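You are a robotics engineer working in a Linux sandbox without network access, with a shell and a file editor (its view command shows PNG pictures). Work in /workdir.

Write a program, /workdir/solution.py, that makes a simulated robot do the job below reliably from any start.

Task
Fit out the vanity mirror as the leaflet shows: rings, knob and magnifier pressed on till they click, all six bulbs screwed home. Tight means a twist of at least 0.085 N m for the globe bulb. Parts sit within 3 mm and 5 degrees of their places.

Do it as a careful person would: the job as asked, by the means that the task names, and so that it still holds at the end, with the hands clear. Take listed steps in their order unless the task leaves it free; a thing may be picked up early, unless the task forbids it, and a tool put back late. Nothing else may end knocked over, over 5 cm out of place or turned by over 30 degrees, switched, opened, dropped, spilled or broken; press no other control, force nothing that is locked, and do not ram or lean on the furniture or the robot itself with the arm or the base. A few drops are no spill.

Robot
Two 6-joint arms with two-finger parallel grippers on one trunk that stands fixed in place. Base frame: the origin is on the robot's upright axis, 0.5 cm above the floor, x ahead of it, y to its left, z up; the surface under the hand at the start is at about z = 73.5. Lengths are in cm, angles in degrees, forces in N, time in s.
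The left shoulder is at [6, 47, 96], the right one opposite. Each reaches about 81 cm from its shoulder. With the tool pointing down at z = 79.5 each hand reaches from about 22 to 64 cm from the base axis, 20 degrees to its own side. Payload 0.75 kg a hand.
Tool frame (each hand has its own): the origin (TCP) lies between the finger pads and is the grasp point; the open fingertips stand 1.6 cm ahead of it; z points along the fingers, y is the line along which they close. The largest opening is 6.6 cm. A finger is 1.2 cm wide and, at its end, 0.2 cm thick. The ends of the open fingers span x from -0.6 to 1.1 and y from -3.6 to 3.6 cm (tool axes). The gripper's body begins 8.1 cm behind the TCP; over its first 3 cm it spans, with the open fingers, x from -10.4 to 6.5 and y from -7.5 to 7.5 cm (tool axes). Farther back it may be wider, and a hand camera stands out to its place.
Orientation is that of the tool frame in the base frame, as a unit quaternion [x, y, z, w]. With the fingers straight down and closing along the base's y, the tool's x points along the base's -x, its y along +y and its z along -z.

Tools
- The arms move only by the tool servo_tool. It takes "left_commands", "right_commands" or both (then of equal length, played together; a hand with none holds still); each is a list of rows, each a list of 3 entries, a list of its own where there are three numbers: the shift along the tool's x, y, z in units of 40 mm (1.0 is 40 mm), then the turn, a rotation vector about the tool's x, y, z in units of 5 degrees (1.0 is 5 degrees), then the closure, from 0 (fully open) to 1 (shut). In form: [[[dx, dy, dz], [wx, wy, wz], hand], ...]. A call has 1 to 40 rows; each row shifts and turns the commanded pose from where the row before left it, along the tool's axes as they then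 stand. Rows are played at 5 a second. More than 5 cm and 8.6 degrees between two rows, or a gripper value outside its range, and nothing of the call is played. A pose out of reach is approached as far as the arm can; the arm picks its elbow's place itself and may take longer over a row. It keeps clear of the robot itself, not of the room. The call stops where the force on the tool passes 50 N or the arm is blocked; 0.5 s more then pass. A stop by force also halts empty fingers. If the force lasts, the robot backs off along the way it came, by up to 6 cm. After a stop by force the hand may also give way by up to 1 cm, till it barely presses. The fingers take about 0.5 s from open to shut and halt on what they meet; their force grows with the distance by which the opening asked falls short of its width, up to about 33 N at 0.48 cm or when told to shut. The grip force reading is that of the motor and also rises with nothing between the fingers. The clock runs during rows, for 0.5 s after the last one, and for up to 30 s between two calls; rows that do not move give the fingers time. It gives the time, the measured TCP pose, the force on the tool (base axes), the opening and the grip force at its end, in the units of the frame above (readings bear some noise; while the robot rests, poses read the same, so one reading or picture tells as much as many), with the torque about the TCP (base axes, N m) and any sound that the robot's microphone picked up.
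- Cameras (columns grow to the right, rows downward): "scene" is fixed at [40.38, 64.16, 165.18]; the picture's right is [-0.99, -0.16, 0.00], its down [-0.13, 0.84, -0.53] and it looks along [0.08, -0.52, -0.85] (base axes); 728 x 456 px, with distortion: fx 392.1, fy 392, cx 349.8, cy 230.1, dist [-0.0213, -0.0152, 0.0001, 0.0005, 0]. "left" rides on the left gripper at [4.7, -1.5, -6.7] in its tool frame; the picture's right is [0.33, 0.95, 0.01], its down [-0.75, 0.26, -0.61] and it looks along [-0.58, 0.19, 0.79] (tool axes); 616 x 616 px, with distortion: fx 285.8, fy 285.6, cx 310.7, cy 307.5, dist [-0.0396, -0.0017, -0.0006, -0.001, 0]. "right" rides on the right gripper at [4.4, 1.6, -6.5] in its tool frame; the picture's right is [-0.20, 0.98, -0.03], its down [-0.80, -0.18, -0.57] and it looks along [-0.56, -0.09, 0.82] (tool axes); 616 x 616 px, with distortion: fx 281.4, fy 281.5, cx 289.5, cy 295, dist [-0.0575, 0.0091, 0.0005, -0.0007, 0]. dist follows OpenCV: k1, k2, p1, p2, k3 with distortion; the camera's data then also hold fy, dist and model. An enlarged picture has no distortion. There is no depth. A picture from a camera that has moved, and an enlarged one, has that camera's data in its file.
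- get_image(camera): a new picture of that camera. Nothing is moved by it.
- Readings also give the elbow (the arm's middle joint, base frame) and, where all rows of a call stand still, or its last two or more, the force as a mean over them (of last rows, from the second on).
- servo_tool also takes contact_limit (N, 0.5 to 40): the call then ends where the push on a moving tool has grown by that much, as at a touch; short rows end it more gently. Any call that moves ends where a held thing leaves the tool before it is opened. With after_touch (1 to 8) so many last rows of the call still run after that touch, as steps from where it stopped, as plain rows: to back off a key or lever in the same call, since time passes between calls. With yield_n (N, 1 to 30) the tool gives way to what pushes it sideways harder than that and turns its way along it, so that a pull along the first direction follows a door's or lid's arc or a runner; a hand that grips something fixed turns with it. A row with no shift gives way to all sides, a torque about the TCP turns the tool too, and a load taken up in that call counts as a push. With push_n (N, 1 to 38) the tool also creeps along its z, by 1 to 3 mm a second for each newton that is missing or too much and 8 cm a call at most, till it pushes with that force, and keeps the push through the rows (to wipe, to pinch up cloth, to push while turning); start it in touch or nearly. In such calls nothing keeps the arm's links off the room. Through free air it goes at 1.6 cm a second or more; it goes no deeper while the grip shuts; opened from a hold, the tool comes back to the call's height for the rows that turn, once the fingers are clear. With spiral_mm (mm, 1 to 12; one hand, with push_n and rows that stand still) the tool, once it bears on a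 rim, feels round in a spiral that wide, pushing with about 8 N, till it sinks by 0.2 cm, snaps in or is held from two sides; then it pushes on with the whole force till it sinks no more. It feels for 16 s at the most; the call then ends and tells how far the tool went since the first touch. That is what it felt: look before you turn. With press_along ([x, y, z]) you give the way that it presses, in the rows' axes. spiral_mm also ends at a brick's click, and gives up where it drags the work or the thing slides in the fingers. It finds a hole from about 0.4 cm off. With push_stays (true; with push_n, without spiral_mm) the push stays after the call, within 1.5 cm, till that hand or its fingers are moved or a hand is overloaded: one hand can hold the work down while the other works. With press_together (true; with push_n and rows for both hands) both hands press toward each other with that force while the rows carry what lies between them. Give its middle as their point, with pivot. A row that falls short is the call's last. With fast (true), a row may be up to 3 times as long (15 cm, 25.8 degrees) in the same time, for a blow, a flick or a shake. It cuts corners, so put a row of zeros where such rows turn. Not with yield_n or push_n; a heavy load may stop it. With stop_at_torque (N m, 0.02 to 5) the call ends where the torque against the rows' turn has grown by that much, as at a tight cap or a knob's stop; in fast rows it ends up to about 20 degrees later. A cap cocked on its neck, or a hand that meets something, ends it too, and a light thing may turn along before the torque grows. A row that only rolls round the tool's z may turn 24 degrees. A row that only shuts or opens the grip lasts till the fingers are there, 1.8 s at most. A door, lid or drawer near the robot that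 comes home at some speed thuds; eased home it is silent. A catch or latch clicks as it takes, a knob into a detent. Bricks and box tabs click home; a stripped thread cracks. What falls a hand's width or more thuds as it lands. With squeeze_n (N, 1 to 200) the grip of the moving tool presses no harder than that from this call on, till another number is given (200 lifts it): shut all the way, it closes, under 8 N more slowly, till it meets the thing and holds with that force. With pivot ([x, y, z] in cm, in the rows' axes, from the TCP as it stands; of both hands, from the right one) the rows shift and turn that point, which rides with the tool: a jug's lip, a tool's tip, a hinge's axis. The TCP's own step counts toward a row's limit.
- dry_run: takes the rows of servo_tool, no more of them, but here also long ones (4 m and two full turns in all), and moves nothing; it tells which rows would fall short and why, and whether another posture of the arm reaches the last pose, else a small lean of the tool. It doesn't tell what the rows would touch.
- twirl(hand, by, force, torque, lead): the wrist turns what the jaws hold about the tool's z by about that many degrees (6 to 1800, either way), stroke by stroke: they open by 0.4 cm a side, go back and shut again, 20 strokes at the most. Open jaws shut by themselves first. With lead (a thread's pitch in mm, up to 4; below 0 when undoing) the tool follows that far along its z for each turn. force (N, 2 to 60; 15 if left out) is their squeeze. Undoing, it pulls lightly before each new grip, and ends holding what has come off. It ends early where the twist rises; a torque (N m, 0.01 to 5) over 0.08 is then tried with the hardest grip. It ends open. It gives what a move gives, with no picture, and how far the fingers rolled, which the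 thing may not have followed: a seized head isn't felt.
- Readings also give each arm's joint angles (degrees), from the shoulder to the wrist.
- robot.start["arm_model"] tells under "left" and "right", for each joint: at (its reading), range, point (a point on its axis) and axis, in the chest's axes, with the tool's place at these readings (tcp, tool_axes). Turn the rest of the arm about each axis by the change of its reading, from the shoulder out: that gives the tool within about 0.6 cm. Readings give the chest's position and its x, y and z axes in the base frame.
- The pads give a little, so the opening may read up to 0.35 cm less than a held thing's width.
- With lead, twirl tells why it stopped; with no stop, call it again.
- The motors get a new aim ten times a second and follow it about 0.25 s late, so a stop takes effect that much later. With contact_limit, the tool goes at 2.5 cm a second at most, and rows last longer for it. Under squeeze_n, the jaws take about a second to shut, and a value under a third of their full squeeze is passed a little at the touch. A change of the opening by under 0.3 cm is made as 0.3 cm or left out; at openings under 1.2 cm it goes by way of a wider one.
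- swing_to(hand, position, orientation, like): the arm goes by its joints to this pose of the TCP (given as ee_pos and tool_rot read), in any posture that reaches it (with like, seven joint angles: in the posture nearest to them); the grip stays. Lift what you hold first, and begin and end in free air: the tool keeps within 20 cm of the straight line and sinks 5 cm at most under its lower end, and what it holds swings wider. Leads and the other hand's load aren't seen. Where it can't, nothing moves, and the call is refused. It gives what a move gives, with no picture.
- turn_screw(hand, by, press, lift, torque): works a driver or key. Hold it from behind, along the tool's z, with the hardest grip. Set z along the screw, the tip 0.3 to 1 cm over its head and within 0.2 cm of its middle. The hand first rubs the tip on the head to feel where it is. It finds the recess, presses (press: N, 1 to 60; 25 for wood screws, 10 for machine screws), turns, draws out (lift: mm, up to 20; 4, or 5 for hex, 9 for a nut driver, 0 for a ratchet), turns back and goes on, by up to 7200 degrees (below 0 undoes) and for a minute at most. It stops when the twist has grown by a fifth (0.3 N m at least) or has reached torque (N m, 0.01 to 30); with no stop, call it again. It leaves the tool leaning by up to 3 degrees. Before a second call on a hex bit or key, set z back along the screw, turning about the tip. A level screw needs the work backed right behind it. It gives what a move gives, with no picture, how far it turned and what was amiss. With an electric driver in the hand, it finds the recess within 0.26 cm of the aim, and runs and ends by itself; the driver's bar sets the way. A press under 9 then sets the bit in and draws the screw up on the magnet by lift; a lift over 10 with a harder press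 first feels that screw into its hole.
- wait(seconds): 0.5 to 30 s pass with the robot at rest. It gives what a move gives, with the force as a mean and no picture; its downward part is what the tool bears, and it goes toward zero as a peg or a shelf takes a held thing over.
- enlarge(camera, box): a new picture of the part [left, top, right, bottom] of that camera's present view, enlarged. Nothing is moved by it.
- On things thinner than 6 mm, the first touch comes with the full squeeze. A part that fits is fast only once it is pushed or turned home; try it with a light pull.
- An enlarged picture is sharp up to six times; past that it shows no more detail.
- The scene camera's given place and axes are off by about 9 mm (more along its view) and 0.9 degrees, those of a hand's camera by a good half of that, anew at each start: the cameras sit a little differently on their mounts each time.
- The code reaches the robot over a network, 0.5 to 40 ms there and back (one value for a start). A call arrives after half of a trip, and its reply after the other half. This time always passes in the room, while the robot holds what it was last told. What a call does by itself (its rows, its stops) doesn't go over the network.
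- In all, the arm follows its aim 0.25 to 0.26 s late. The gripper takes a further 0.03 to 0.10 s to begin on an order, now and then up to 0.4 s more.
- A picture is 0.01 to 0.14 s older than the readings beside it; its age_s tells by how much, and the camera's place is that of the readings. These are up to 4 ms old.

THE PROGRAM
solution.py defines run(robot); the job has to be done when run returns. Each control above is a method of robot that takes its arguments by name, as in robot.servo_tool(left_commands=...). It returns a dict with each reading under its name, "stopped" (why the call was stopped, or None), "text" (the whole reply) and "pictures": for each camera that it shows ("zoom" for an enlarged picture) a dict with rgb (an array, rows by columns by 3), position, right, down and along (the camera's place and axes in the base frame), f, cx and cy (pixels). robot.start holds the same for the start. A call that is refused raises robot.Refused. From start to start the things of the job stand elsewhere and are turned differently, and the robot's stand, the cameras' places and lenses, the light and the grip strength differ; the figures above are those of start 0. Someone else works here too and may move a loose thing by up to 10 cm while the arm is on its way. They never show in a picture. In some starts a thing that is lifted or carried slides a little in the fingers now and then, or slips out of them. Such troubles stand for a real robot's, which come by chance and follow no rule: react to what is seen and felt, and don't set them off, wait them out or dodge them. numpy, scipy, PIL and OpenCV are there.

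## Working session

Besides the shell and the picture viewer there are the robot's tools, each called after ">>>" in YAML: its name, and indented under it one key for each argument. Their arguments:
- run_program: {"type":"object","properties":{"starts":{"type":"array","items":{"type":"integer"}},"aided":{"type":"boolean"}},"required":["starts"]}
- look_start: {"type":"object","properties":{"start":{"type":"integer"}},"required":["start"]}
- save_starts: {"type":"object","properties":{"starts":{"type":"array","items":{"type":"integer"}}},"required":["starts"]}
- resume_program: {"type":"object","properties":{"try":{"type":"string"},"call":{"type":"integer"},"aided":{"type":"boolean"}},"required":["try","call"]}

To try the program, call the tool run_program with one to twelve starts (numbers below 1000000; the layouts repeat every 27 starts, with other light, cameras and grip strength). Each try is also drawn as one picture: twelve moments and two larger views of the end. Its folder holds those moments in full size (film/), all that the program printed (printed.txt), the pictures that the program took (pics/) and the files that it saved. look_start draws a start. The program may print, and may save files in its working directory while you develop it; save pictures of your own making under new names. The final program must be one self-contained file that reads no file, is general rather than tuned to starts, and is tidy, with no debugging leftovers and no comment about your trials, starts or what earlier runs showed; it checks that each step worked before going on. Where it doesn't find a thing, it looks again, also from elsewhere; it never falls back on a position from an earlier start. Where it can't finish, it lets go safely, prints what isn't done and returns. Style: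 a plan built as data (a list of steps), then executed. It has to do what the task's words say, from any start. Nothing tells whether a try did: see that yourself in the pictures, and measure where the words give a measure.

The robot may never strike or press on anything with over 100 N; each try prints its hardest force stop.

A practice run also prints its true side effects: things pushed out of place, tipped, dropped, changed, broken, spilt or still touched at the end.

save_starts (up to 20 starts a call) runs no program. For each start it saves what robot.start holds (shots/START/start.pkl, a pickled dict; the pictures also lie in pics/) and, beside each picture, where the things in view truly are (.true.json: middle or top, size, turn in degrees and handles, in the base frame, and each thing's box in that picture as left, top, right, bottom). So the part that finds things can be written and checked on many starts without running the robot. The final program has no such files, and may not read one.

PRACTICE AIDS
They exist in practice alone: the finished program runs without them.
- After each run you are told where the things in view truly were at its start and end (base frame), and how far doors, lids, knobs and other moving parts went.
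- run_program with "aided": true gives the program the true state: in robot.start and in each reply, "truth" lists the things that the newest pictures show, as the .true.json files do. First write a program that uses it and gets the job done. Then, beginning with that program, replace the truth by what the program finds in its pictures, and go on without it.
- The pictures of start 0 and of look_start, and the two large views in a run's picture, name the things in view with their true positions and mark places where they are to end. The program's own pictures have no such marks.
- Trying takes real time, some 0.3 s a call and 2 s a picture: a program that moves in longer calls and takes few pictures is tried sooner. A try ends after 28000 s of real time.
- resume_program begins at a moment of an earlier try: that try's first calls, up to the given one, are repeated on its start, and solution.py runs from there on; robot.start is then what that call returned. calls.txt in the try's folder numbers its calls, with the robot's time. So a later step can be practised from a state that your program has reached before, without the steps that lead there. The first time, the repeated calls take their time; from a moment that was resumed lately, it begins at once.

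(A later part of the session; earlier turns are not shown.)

```bash
cd /workdir && cat build.sh && wc -l src/*.py exp/*.py && ls runs | tail -8
```

```text
#!/bin/bash
# build.sh        -> final solution.py ; build.sh e5 -> dev experiment
cd /workdir
if [ -z "$1" ]; then cat src/*.py > solution.py; else cat src/*.py exp/dev.py exp/help.py exp/$1.py > solution.py; fi
python -m py_compile solution.py && wc -l solution.py
   172 src/a_base.py
   220 src/b_vision.py
   140 src/c_shapes.py
    84 src/d_calibration.py
   221 src/e_arm.py
   216 src/f_search.py
   305 src/g_bench.py
   146 src/h_routes.py
   316 src/i_fitter.py
    28 src/j_run.py
    52 exp/dev.py
    24 exp/e1.py
    43 exp/e10.py
    13 exp/e11.py
     3 exp/e12.py
     6 exp/e13.py
     9 exp/e14.py
    32 exp/e2.py
    21 exp/e3.py
    18 exp/e4.py
    19 exp/e5.py
    13 exp/e6.py
    26 exp/e7.py
    23 exp/e8.py
    16 exp/e9.py
     1 exp/empty.py
    18 exp/help.py
    78 exp/lib0.py
    41 exp/vis0.py
  2304 total
018_start35
018_start39
018_start42
018_start48
018_start49
018_start50
019_start0
020_start0
```

```bash
cd /workdir && cat src/a_base.py src/b_vision.py src/c_shapes.py
```

```text
"""Fits out the vanity mirror: knob and magnifier, six trim rings, six bulbs.

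Lengths are in cm, angles in degrees, forces in N. The hand cameras follow the mirror's edges to learn how
far each arm truly is from its readings, and every part is measured in the fingers before it is put on.
"""
import copy
import math
from dataclasses import dataclass, replace

import cv2
import numpy as np
from scipy.spatial.transform import Rotation

# ---------------------------------------------------------------- geometry

SIDE = {"left": -1.0, "right": 1.0}
UPPER_ARM, ELBOW_OFFSET, FOREARM, HAND = 30.585, 11.227, 30.0, 19.97
TOOL_AXES = np.array([[0.0, 0.0, 1.0], [0.0, 1.0, 0.0], [-1.0, 0.0, 0.0]])
X, Y, Z = np.eye(3)


class Trouble(Exception):
    """A step did not work as planned."""


def norm(v):
    return float(np.linalg.norm(v))


def unit(v):
    return np.asarray(v, float) / max(norm(v), 1e-9)


def units(vectors):
    return vectors / (np.linalg.norm(vectors, axis=-1, keepdims=True) + 1e-9)


def flat(v):
    return np.array([v[0], v[1], 0.0])


def heading(v):
    return math.degrees(math.atan2(v[1], v[0]))


def wrap(angle):
    return (angle + 180.0) % 360.0 - 180.0


def ramp(values, low, high):
    return np.clip((values - low) / (high - low), 0.0, 1.0)


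def combinations(*ranges):
    return [values.ravel().astype(float) for values in np.meshgrid(*ranges, indexing="ij")]


def angle_between(a, b):
    return math.degrees(math.acos(np.clip(unit(a) @ unit(b), -1.0, 1.0)))


def turn(vector):
    """Rotation matrix of a rotation vector in degrees."""
    return cv2.Rodrigues(np.radians(np.asarray(vector, float)))[0]


def spin(axis, angles):
    """Rotation matrices about one axis, for an angle or an array of them."""
    cross, angles = np.cross(np.eye(3), axis), np.radians(angles)[..., None, None]
    return np.eye(3) + np.sin(angles) * cross + (1.0 - np.cos(angles)) * (cross @ cross)


def turn_of(matrix):
    return Rotation.from_matrix(matrix).as_rotvec(degrees=True)


def turn_between(a, b):
    return turn(unit(np.cross(a, b)) * angle_between(a, b))


@dataclass
class Pose:
    """A rotation and a position, or equally shaped arrays of them."""
    R: np.ndarray
    p: np.ndarray

    def __matmul__(self, other):
        return Pose(self.R @ other.R, (self.R @ other.p[..., None])[..., 0] + self.p)

    def __call__(self, points):
        points = np.asarray(points, float)
        return points @ self.R.swapaxes(-1, -2) + (self.p if points.ndim == 1 else self.p[..., None, :])

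    def __getitem__(self, index):
        return Pose(self.R[index], self.p[index])

    def inverse(self):
        return Pose(self.R.T, -self.R.T @ self.p)

    def shifted(self, by):
        return Pose(self.R, self.p + by)

    def nudged(self, step):
        """Shifted by step[:3] and turned about its own origin by step[3:]."""
        return Pose(turn(step[3:]) @ self.R, self.p + step[:3])

    def step_to(self, other):
        return np.r_[other.p - self.p, turn_of(other.R @ self.R.T)]


def upright(position, yaw=0.0):
    rotation = spin(Z, yaw)
    return Pose(rotation, position + np.zeros(rotation.shape[:-1]))


def shoulder(hand):
    return np.array([6.0, -47.0 * SIDE[hand], 96.0])


def links(hand, q):
    """Tool pose, and a point on and the direction of each joint's axis."""
    s, root = SIDE[hand], shoulder(hand)
    waist = turn(Z * s * q[0])
    elbow = root + waist @ turn(Y * (q[1] + ELBOW_OFFSET)) @ (Z * UPPER_ARM)
    forearm = waist @ turn(Y * (q[1] + q[2] - 90.0))
    wrist = elbow + forearm[:, 0] * FOREARM
    rolled = forearm @ turn(X * s * q[3])
    flange = rolled @ turn(Y * q[4]) @ turn(X * s * q[5])
    points = np.array([root, root, elbow, wrist, wrist, wrist])
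    axes = np.array([s * Z, waist[:, 1], waist[:, 1], s * forearm[:, 0], rolled[:, 1], s * flange[:, 0]])
    return Pose(flange @ TOOL_AXES, wrist + flange[:, 0] * HAND), points, axes


def forward(hand, q):
    return links(hand, q)[0]


def jacobian(hand, q):
    """Tool shift and turn for one degree of each joint."""
    tool, points, axes = links(hand, q)
    return np.c_[np.radians(np.cross(axes, tool.p - points)), axes].T


def inverse(hand, tool):
    """Joint angles of tool poses, with the wrist bent the positive way; NaN where out of reach."""
    s = SIDE[hand]
    wrist = tool.p - tool.R[..., 2] * HAND - shoulder(hand)
    span = np.linalg.norm(wrist, axis=-1)
    span = np.where((span > 12.0) & (span < UPPER_ARM + FOREARM - 0.02), span, np.nan)
    waist, rise = np.arctan2(wrist[..., 1], wrist[..., 0]), np.arcsin(wrist[..., 2] / span)
    upper = np.arccos((UPPER_ARM ** 2 + span ** 2 - FOREARM ** 2) / (2 * UPPER_ARM * span))
    fore = np.arccos((FOREARM ** 2 + span ** 2 - UPPER_ARM ** 2) / (2 * FOREARM * span))
    lift, pitch = np.pi / 2 - rise - upper - np.radians(ELBOW_OFFSET), fore - rise
    rest = spin(Y, -np.degrees(pitch)) @ spin(Z, -np.degrees(waist)) @ tool.R @ TOOL_AXES.T
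    bend = np.arccos(np.clip(rest[..., 0, 0], -1.0, 1.0))
    roll, twist = np.arctan2(rest[..., 1, 0], -rest[..., 2, 0]), np.arctan2(rest[..., 0, 1], rest[..., 0, 2])
    return np.degrees(np.stack([s * waist, lift, pitch + np.pi / 2 - lift, s * roll, bend, s * twist], -1))


def leaning(position, toward, lean, roll=0.0):
    """A tool pose that points down and by `lean` toward the heading `toward`. With no roll about its z
    the fingers close level and the camera is on the under side."""
    rotation = spin(Z, toward) @ spin(Y, 90.0 - lean) @ TOOL_AXES @ spin(Z, roll)
    return Pose(rotation, position + np.zeros(rotation.shape[:-1]))


def outward(hand, position):
    return heading(np.asarray(position) - shoulder(hand))


def radius(hand, position):
    return norm(flat(np.asarray(position) - shoulder(hand)))


# ---------------------------------------------------------------- pictures and edge fitting

GREY = np.array([0.33, 0.34, 0.33])
RED, GREEN, BLUE = np.eye(3)
ANY_CHANGE = np.zeros(3)


class View:
    """A picture with its lens and the pose of its camera."""

    def __init__(self, picture, pose=None):
        self.pose = pose
        self.image = cv2.GaussianBlur(np.asarray(picture["rgb"], np.float32), (0, 0), 0.7)
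        self.size = np.array(self.image.shape[1::-1])
        self.focal = np.array([picture["f"], picture.get("fy", picture["f"])], float)
        self.centre = np.array([picture["cx"], picture["cy"]], float)
        self.dist = np.array(picture.get("dist", np.zeros(5)), float)
        self.covered = np.zeros(self.image.shape[:2], np.uint8)

    def depth(self, points):
        return (np.asarray(points) - self.pose.p) @ self.pose.R[:, 2]

    def project(self, points):
        local = (np.asarray(points, float) - self.pose.p) @ self.pose.R
        xy = local[..., :2] / np.maximum(local[..., 2:], 1e-2)
        x, y = xy[..., 0], xy[..., 1]
        r2 = np.minimum(x * x + y * y, 3.5)
        k1, k2, p1, p2, k3 = self.dist
        radial = 1.0 + r2 * (k1 + r2 * (k2 + r2 * k3))
        cx, cy = np.clip(x, -2.0, 2.0), np.clip(y, -2.0, 2.0)
        bent = np.stack([x * radial + 2 * p1 * cx * cy + p2 * (r2 + 2 * cx * cx),
                         y * radial + 2 * p2 * cx * cy + p1 * (r2 + 2 * cy * cy)], -1)
        return np.clip(bent * self.focal + self.centre, -2e4, 2e4)

    def pixels_per_cm(self, point):
        return self.focal[0] / max(self.depth(point), 1.0)

    def sample(self, uv, image=None):
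        uv = np.asarray(uv, np.float32)
        image = self.image if image is None else image
        count = uv.size // 2
        grid = np.zeros((count // 1000 + 1, 1000, 2), np.float32)
        grid.reshape(-1, 2)[:count] = uv.reshape(-1, 2)
        values = cv2.remap(image, grid, None, cv2.INTER_LINEAR, borderMode=cv2.BORDER_REPLICATE)
        return values.reshape(-1, *image.shape[2:])[:count].reshape(uv.shape[:-1] + image.shape[2:])

    def shows(self, uv):
        """Which pixels lie in the picture and are not marked as covered."""
        inside = np.all((uv > 4.0) & (uv < self.size - 5.0), axis=-1)
        return inside & (self.sample(uv, self.covered) == 0)

    def cover(self, points, margin=3):
        """Marks the convex body around these points as hiding what lies behind it."""
        points = np.asarray(points)
        points = points[self.depth(points) > 0.3]
        if len(points) >= 3:
            hull = cv2.convexHull(np.round(self.project(points)).astype(np.int32))
            cv2.fillConvexPoly(self.covered, hull, 255)
            cv2.polylines(self.covered, [hull], True, 255, 2 * margin + 1)


@dataclass
class Contour:
    """Points of a body's edge with their normals in the picture. Along the normal the mix of colours
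    `channel` rises; with ANY_CHANGE the colour only has to differ."""
    points: np.ndarray
    normals: np.ndarray
    channel: np.ndarray
    weight: float = 1.0

    def only(self, chosen):
        return Contour(self.points[chosen], self.normals[chosen], self.channel, self.weight)


def circle(radius, height, count=48):
    angles = np.linspace(0.0, 2.0 * np.pi, count, endpoint=False)
    return np.c_[radius * np.cos(angles), radius * np.sin(angles), np.full(count, height)]


def lathe(*profile, count=48):
    return np.concatenate([circle(radius, height, count) for radius, height in profile])


def segment(start, end, count):
    return np.asarray(start) + np.linspace(0.0, 1.0, count)[:, None] * (np.asarray(end) - start)


def outline(view, pose, points, channel, weight=1.0):
    """The contour around the convex hull of these points, as the view sees it."""
    world = pose(points)
    uv = view.project(world)
    if view.depth(world).min() < 1.0 or np.any(uv.max(0) < 0) or np.any(uv.min(0) > view.size):
        return []
    hull = cv2.convexHull(uv.astype(np.float32), returnPoints=False)[:, 0]
    after = np.roll(hull, -1)
    sides = uv[after] - uv[hull]
    lengths = np.linalg.norm(sides, axis=1) + 1e-9
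    ends = np.cumsum(lengths)
    count = int(np.clip(ends[-1] / 4.0, 16, 72))
    along = (np.arange(count) + 0.5) * ends[-1] / count
    k = np.searchsorted(ends, along)
    share = ((ends[k] - along) / lengths[k])[:, None]
    chosen = points[hull[k]] * share + points[after[k]] * (1.0 - share)
    normals = np.c_[sides[k, 1], -sides[k, 0]] / lengths[k, None]
    normals *= np.sign(np.sum(normals * (uv[hull[k]] - uv.mean(0))))
    return [Contour(chosen, normals, channel, weight)]


def curve(view, pose, points, outward, channel, weight=1.0):
    """The contour along a row of points, its normals on the side of `outward`."""
    world = pose(points)
    uv = view.project(world)
    tangent = np.gradient(uv, axis=0)
    normals = np.c_[tangent[:, 1], -tangent[:, 0]]
    normals /= np.linalg.norm(normals, axis=1, keepdims=True) + 1e-9
    beside = view.project(pose(points + 0.05 * np.asarray(outward))) - uv
    normals *= np.sign(np.sum(normals * beside, axis=1))[:, None]
    ahead = view.depth(world) > 1.0
    return [Contour(points[ahead], normals[ahead], channel, weight)]


def rim(view, pose, radius, height, channel, weight=1.0, facing=-1.0):
    """The contour of a circle about the body's axis; only where it is turned to the eye by over `facing`."""
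    points = circle(radius, height, 40)
    points = np.r_[points[-1:], points, points[:1]]
    eye = unit(flat(pose.inverse()(view.pose.p)))
    return [c.only(c.points @ eye >= facing * radius) for c in curve(view, pose, points, points * [1, 1, 0], channel, weight)]


def gather(view, pose, contours):
    """Joins contours into arrays, leaving out the points that the view does not show."""
    contours = contours or [Contour(np.zeros((0, 3)), np.zeros((0, 2)), GREY)]
    counts = [len(c.points) for c in contours]
    columns = [np.concatenate([c.points for c in contours]), np.concatenate([c.normals for c in contours])]
    columns += [np.repeat([getattr(c, name) for c in contours], counts, axis=0) for name in ("channel", "weight")]
    shown = view.shows(view.project(pose(columns[0])))
    return [column[shown] for column in columns]


def rise_of(steps, channel):
    """How much each step of colour counts as the edge that its channel asks for."""
    return np.where(channel.any(-1), np.sum(steps * channel, -1), 0.58 * np.linalg.norm(steps, axis=-1))


def find_edges(view, uv, normals, channel, reach):
    """For each point, how far along its normal the best edge lies, and whether there is one."""
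    offsets = np.arange(-reach - 1.0, reach + 1.01, 0.5)
    colours = view.sample(uv[:, None] + offsets[:, None] * normals[:, None])
    rise = rise_of(colours[:, 2:] - colours[:, :-2], channel[:, None])
    offsets = offsets[1:-1]
    peak = (rise[:, 1:-1] >= rise[:, :-2]) & (rise[:, 1:-1] >= rise[:, 2:])
    merit = np.sqrt(np.maximum(rise[:, 1:-1], 0.0)) * peak * np.exp(-0.5 * (offsets[1:-1] / reach) ** 2)
    k, rows = merit.argmax(1) + 1, np.arange(len(uv))
    before, top, after = rise[rows, k - 1], rise[rows, k], rise[rows, k + 1]
    fine = np.clip((before - after) / np.minimum(before - 2.0 * top + after, -1e-6), -1.0, 1.0)
    return offsets[k] + 0.25 * fine, (top > 2.5) & peak[rows, k - 1]


def contrast(view, shape, pose, shifts, gap=2.0):
    """How well the shape's contours match the picture, for each of many small shifts of its pose."""
    points, normals, channel, weight = gather(view, pose, shape(view, pose))
    if len(points) < 8:
        return np.zeros(len(shifts))
    keep = np.linspace(0, len(points) - 1, min(len(points), 160)).astype(int)
    uv = view.project(pose(points[keep])[None] + shifts[:, None])
    step = view.sample(uv + gap * normals[keep]) - view.sample(uv - gap * normals[keep])
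    rise = rise_of(step, channel[keep]) * np.where(channel[keep].any(-1), 1.0, 0.5)
    return (np.tanh(rise / 25.0) * view.shows(uv)) @ weight[keep] / weight[keep].sum()


def best_shift(view, shape, pose, axes, span, gap=2.0, depths=(0.0,)):
    """The pose, shifted along two axes by up to `span` and along the view by one of `depths`, where the
    contours match best."""
    scale = view.pixels_per_cm(pose.p)
    marks = np.linspace(-span, span, 2 * int(np.clip(span * scale / gap, 1, 16)) + 1)
    shifts = np.stack(np.meshgrid(marks, marks), -1).reshape(-1, 2) @ np.asarray(axes)
    shifts = np.concatenate([shifts + depth * unit(pose.p - view.pose.p) for depth in depths])
    gap = max(gap, (marks[1] - marks[0]) * scale)
    return pose.shifted(shifts[contrast(view, shape, pose, shifts, gap).argmax()])


@dataclass
class Fit:
    pose: Pose
    covariance: np.ndarray
    support: float
    matches: int


def fit_pose(view, shape, prior, covariance, reaches=(6, 4, 3, 2), start=None):
    """The pose near `prior` at which the contours of shape(view, pose) lie on the picture's edges."""
    stiffness = np.linalg.inv(covariance)
    step = np.zeros(6) if start is None else prior.step_to(start)
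    for reach in reaches:
        pose = prior.nudged(step)
        points, normals, channel, weight = gather(view, pose, shape(view, pose))
        if len(points) < 8:
            return Fit(prior, covariance, 0.0, 0)
        uv = view.project(pose(points))
        offsets, found = find_edges(view, uv, normals, channel, reach)
        edges = uv + offsets[:, None] * normals

        def misses(trial):
            return np.sum((view.project(prior.nudged(trial)(points)) - edges) * normals, axis=1)

        slopes = np.array([misses(step + 1e-3 * e) - misses(step) for e in np.eye(6)]).T * 1e3
        for scale in (0.5 * reach, 0.35 * reach, 0.25 * reach):
            miss = misses(step)
            trust = found * weight / 0.8 ** 2 / (1.0 + (miss / scale) ** 2) ** 2
            information = slopes.T @ (slopes * trust[:, None]) + stiffness
            step = step - np.linalg.solve(information, slopes.T @ (trust * miss) + stiffness @ step)
    on_edge = found & (np.abs(misses(step)) < 0.5 * reaches[-1])
    support = float(on_edge @ weight / weight.sum())
    return Fit(prior.nudged(step), np.linalg.inv(information), support, int(on_edge.sum()))


def spread(*deviations):
    return np.diag(np.square(np.concatenate([np.atleast_1d(d) for d in deviations]).astype(float)))


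# ---------------------------------------------------------------- shapes

FULL_OPENING, TIP_AHEAD = 6.6, 1.6

# The mirror's frame lies in the middle of its top face; the pegs are on the side of negative y.
PLATE_HALF, PLATE_HEIGHT, PLATE_ROUNDING = (15.0, 13.5), 2.6, 0.4
GLASS_X, GLASS_Y = 8.3, (-6.4, 12.2)
SOCKETS = [np.array([x, y, 0.0]) for x in (-11.6, 11.6) for y in (-8.0, 0.5, 9.0)]
SOCKET_RADIUS, SOCKET_HEIGHT = 1.0, 1.6
THICK_PEG, THIN_PEG, PEG_HEIGHT = np.array([-3.5, -10.0, 0.0]), np.array([4.0, -10.0, 0.0]), 1.0
SOCKET_BODY = lathe((SOCKET_RADIUS, 0.0), (SOCKET_RADIUS, SOCKET_HEIGHT))
PLATE_TOP = np.transpose(combinations((-PLATE_HALF[0], PLATE_HALF[0]), (-PLATE_HALF[1], PLATE_HALF[1]), (0.0,)))


def finger_corners(sign, opening):
    """The two corners of a fingertip, and the way their edges run for each cm toward the wrist."""
    face = sign * opening / 2.0
    near, far = np.array([0.945, face + sign * 0.02, TIP_AHEAD]), np.array([-0.095, face, TIP_AHEAD])
    return near, far, np.array([0.192, sign * 0.46, -1.0]), np.array([-0.341, sign * 0.09, -1.0])


def open_fingers(view, tool):
    contours = []
    for sign in (-1.0, 1.0):
        near, far, near_edge, far_edge = finger_corners(sign, FULL_OPENING)
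        inside = np.array([0.0, sign * 3.9, 0.5])
        for points in (segment(near + 0.35 * near_edge, near + 2.6 * near_edge, 14),
                       segment(far + 0.35 * far_edge, far + 3.1 * far_edge, 14),
                       segment(0.65 * near + 0.35 * far, 0.12 * near + 0.88 * far, 6)):
            contours += curve(view, tool, points, points - inside, GREY)
    return contours


def cover_fingers(view, tool, opening):
    for sign in (-1.0, 1.0):
        near, far, near_edge, far_edge = finger_corners(sign, opening)
        back = np.linspace(0.0, 9.0, 10)[:, None]
        view.cover(tool(np.r_[near + back * near_edge, far + back * far_edge]))
        knuckle = [[x, near[1] + sign * y, z] for x, y, z in
                   ((1.8, 0.3, -2.0), (1.9, 2.6, -2.0), (1.0, 4.2, -2.2), (2.4, 0.3, -6.0), (2.4, 4.0, -6.0),
                    (-2.5, 4.5, -6.0), (-2.5, 0.8, -6.0))]
        view.cover(tool(knuckle))


def plate_contours(view, pose):
    """The plate's rounded rim and the edges of its glass."""
    eye = pose.inverse()(view.pose.p)
    contours = []
    for axis, other in ((0, 1), (1, 0)):
        for sign in (-1.0, 1.0):
            outward, along = sign * np.eye(3)[axis], np.eye(3)[other]
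            facing = eye @ outward > PLATE_HALF[axis]
            height = 0.6 - PLATE_HEIGHT if facing else -PLATE_ROUNDING
            core = outward * (PLATE_HALF[axis] - PLATE_ROUNDING) + Z * height
            grazing = unit(np.cross(along, eye - core))
            grazing *= np.sign(grazing @ outward)
            reach = along * (PLATE_HALF[other] - 1.0)
            points = segment(core - reach, core + reach, 36) + PLATE_ROUNDING * grazing
            contours += curve(view, pose, points, grazing, -RED, 0.2 if facing else 0.7)
    corners = np.array([[x, y, 0.0] for x, y in ((-GLASS_X, GLASS_Y[0]), (GLASS_X, GLASS_Y[0]),
                                                 (GLASS_X, GLASS_Y[1]), (-GLASS_X, GLASS_Y[1]))])
    for start, end in zip(corners, np.roll(corners, -1, axis=0)):
        points = segment(start, end, 26)[1:-1]
        contours += curve(view, pose, points, np.cross(unit(end - start), Z), ANY_CHANGE, 0.5)
    return contours


# The frame of a ring, the knob or the magnifier lies in the middle of its under side.
RING_BODY = lathe((1.9, 0.0), (1.9, 1.0), (1.6, 1.3))
KNOB_BODY = lathe((1.3, 0.0), (1.3, 1.65), (1.15, 1.8))
MAGNIFIER_BODY = lathe((2.7, 0.0), (2.7, 1.38), (2.58, 1.5))


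def ring_contours(view, pose):
    return (outline(view, pose, lathe((1.9, 1.0), (1.6, 1.3)), ANY_CHANGE) + rim(view, pose, 1.03, 1.3, ANY_CHANGE)
            + rim(view, pose, 1.6, 1.3, ANY_CHANGE, 0.5, facing=0.0))


def knob_contours(view, pose):
    return outline(view, pose, KNOB_BODY, GREEN) + rim(view, pose, 1.15, 1.8, ANY_CHANGE, 0.2, facing=0.3)


def magnifier_contours(view, pose):
    return outline(view, pose, MAGNIFIER_BODY, GREEN) + rim(view, pose, 2.46, 1.5, ANY_CHANGE, 0.5)


# A bulb's frame lies in the middle of its globe, with the thread along negative z.
GLOBE_RADIUS, BULB_TIP = 1.99, np.array([0.0, 0.0, -4.5])
NECK, THREAD = lathe((1.12, -1.65), (0.85, -2.6)), lathe((0.67, -2.6), (0.67, -4.1), (0.3, -4.5))
GLOBE = lathe(*((GLOBE_RADIUS * math.cos(a), GLOBE_RADIUS * math.sin(a)) for a in np.linspace(-1.3, 1.3, 7)), count=24)


def globe_contours(view, pose, channel=ANY_CHANGE):
    eye = pose.inverse()(view.pose.p)
    share = min(GLOBE_RADIUS / norm(eye), 0.9)
    points = GLOBE_RADIUS * circle(math.sqrt(1.0 - share ** 2), share, 48) @ turn_between(Z, eye).T
    points = np.r_[points[-1:], points, points[:1]]
    return [c.only(c.points[:, 2] > -1.45) for c in curve(view, pose, points, points, channel)]


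def base_contours(view, pose):
    """The outlines of a bulb's neck and thread, where the globe doesn't hide them."""
    eye = pose.inverse()(view.pose.p)

    def beside_globe(points):
        rays = points - eye
        return np.linalg.norm(np.cross(rays, eye), axis=1) > (GLOBE_RADIUS + 0.1) * np.linalg.norm(rays, axis=1)

    contours = [c.only(beside_globe(c.points) & (c.points[:, 2] < -1.7))
                for c in outline(view, pose, NECK, ANY_CHANGE)]
    return contours + [c.only(beside_globe(c.points) & (c.points[:, 2] < -3.0))
                       for c in outline(view, pose, THREAD, ANY_CHANGE, 0.3)]


def bulb_contours(view, pose):
    return globe_contours(view, pose) + base_contours(view, pose)


def finger_points(opening):
    """Points on the fingers' outside."""
    return np.array([[x, sign * (opening / 2.0 + y), TIP_AHEAD - back]
                     for back in (0.0, 0.8, 1.7, 2.8, 4.2, 5.8, 7.5) for sign in (-1.0, 1.0)
                     for x in (max(-0.1 - 0.34 * back, -2.5), 0.95 + 0.19 * back)
                     for y in (0.0, min(0.2 + 0.46 * back, 3.6))])


def box_points(*spans):
    """Points on the outside of a box, about 2.5 cm apart."""
    points = np.transpose(combinations(*(np.linspace(low, high, round((high - low) / 2.5) + 1) for low, high in spans)))
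    return points[np.any((points == points.min(0)) | (points == points.max(0)), axis=1)]


# The gripper's rail, its bracket, its linkage, the camera and the wrist.
GRIPPER_BODY = np.concatenate([box_points((-2.8, 2.8), (-7.8, 7.8), (-9.5, -6.8)),
                               box_points((-10.7, -5.0), (-3.4, 3.4), (-12.5, -7.8)),
                               box_points((4.5, 6.8), (-6.0, 6.0), (-11.0, -7.8)),
                               box_points((3.6, 5.8), (-2.6, 2.6), (-7.8, -6.0)),
                               np.transpose(combinations((-3.8, 0.0, 3.8), (-3.8, 0.0, 3.8), (-15.0, -19.0, -23.5)))])
```

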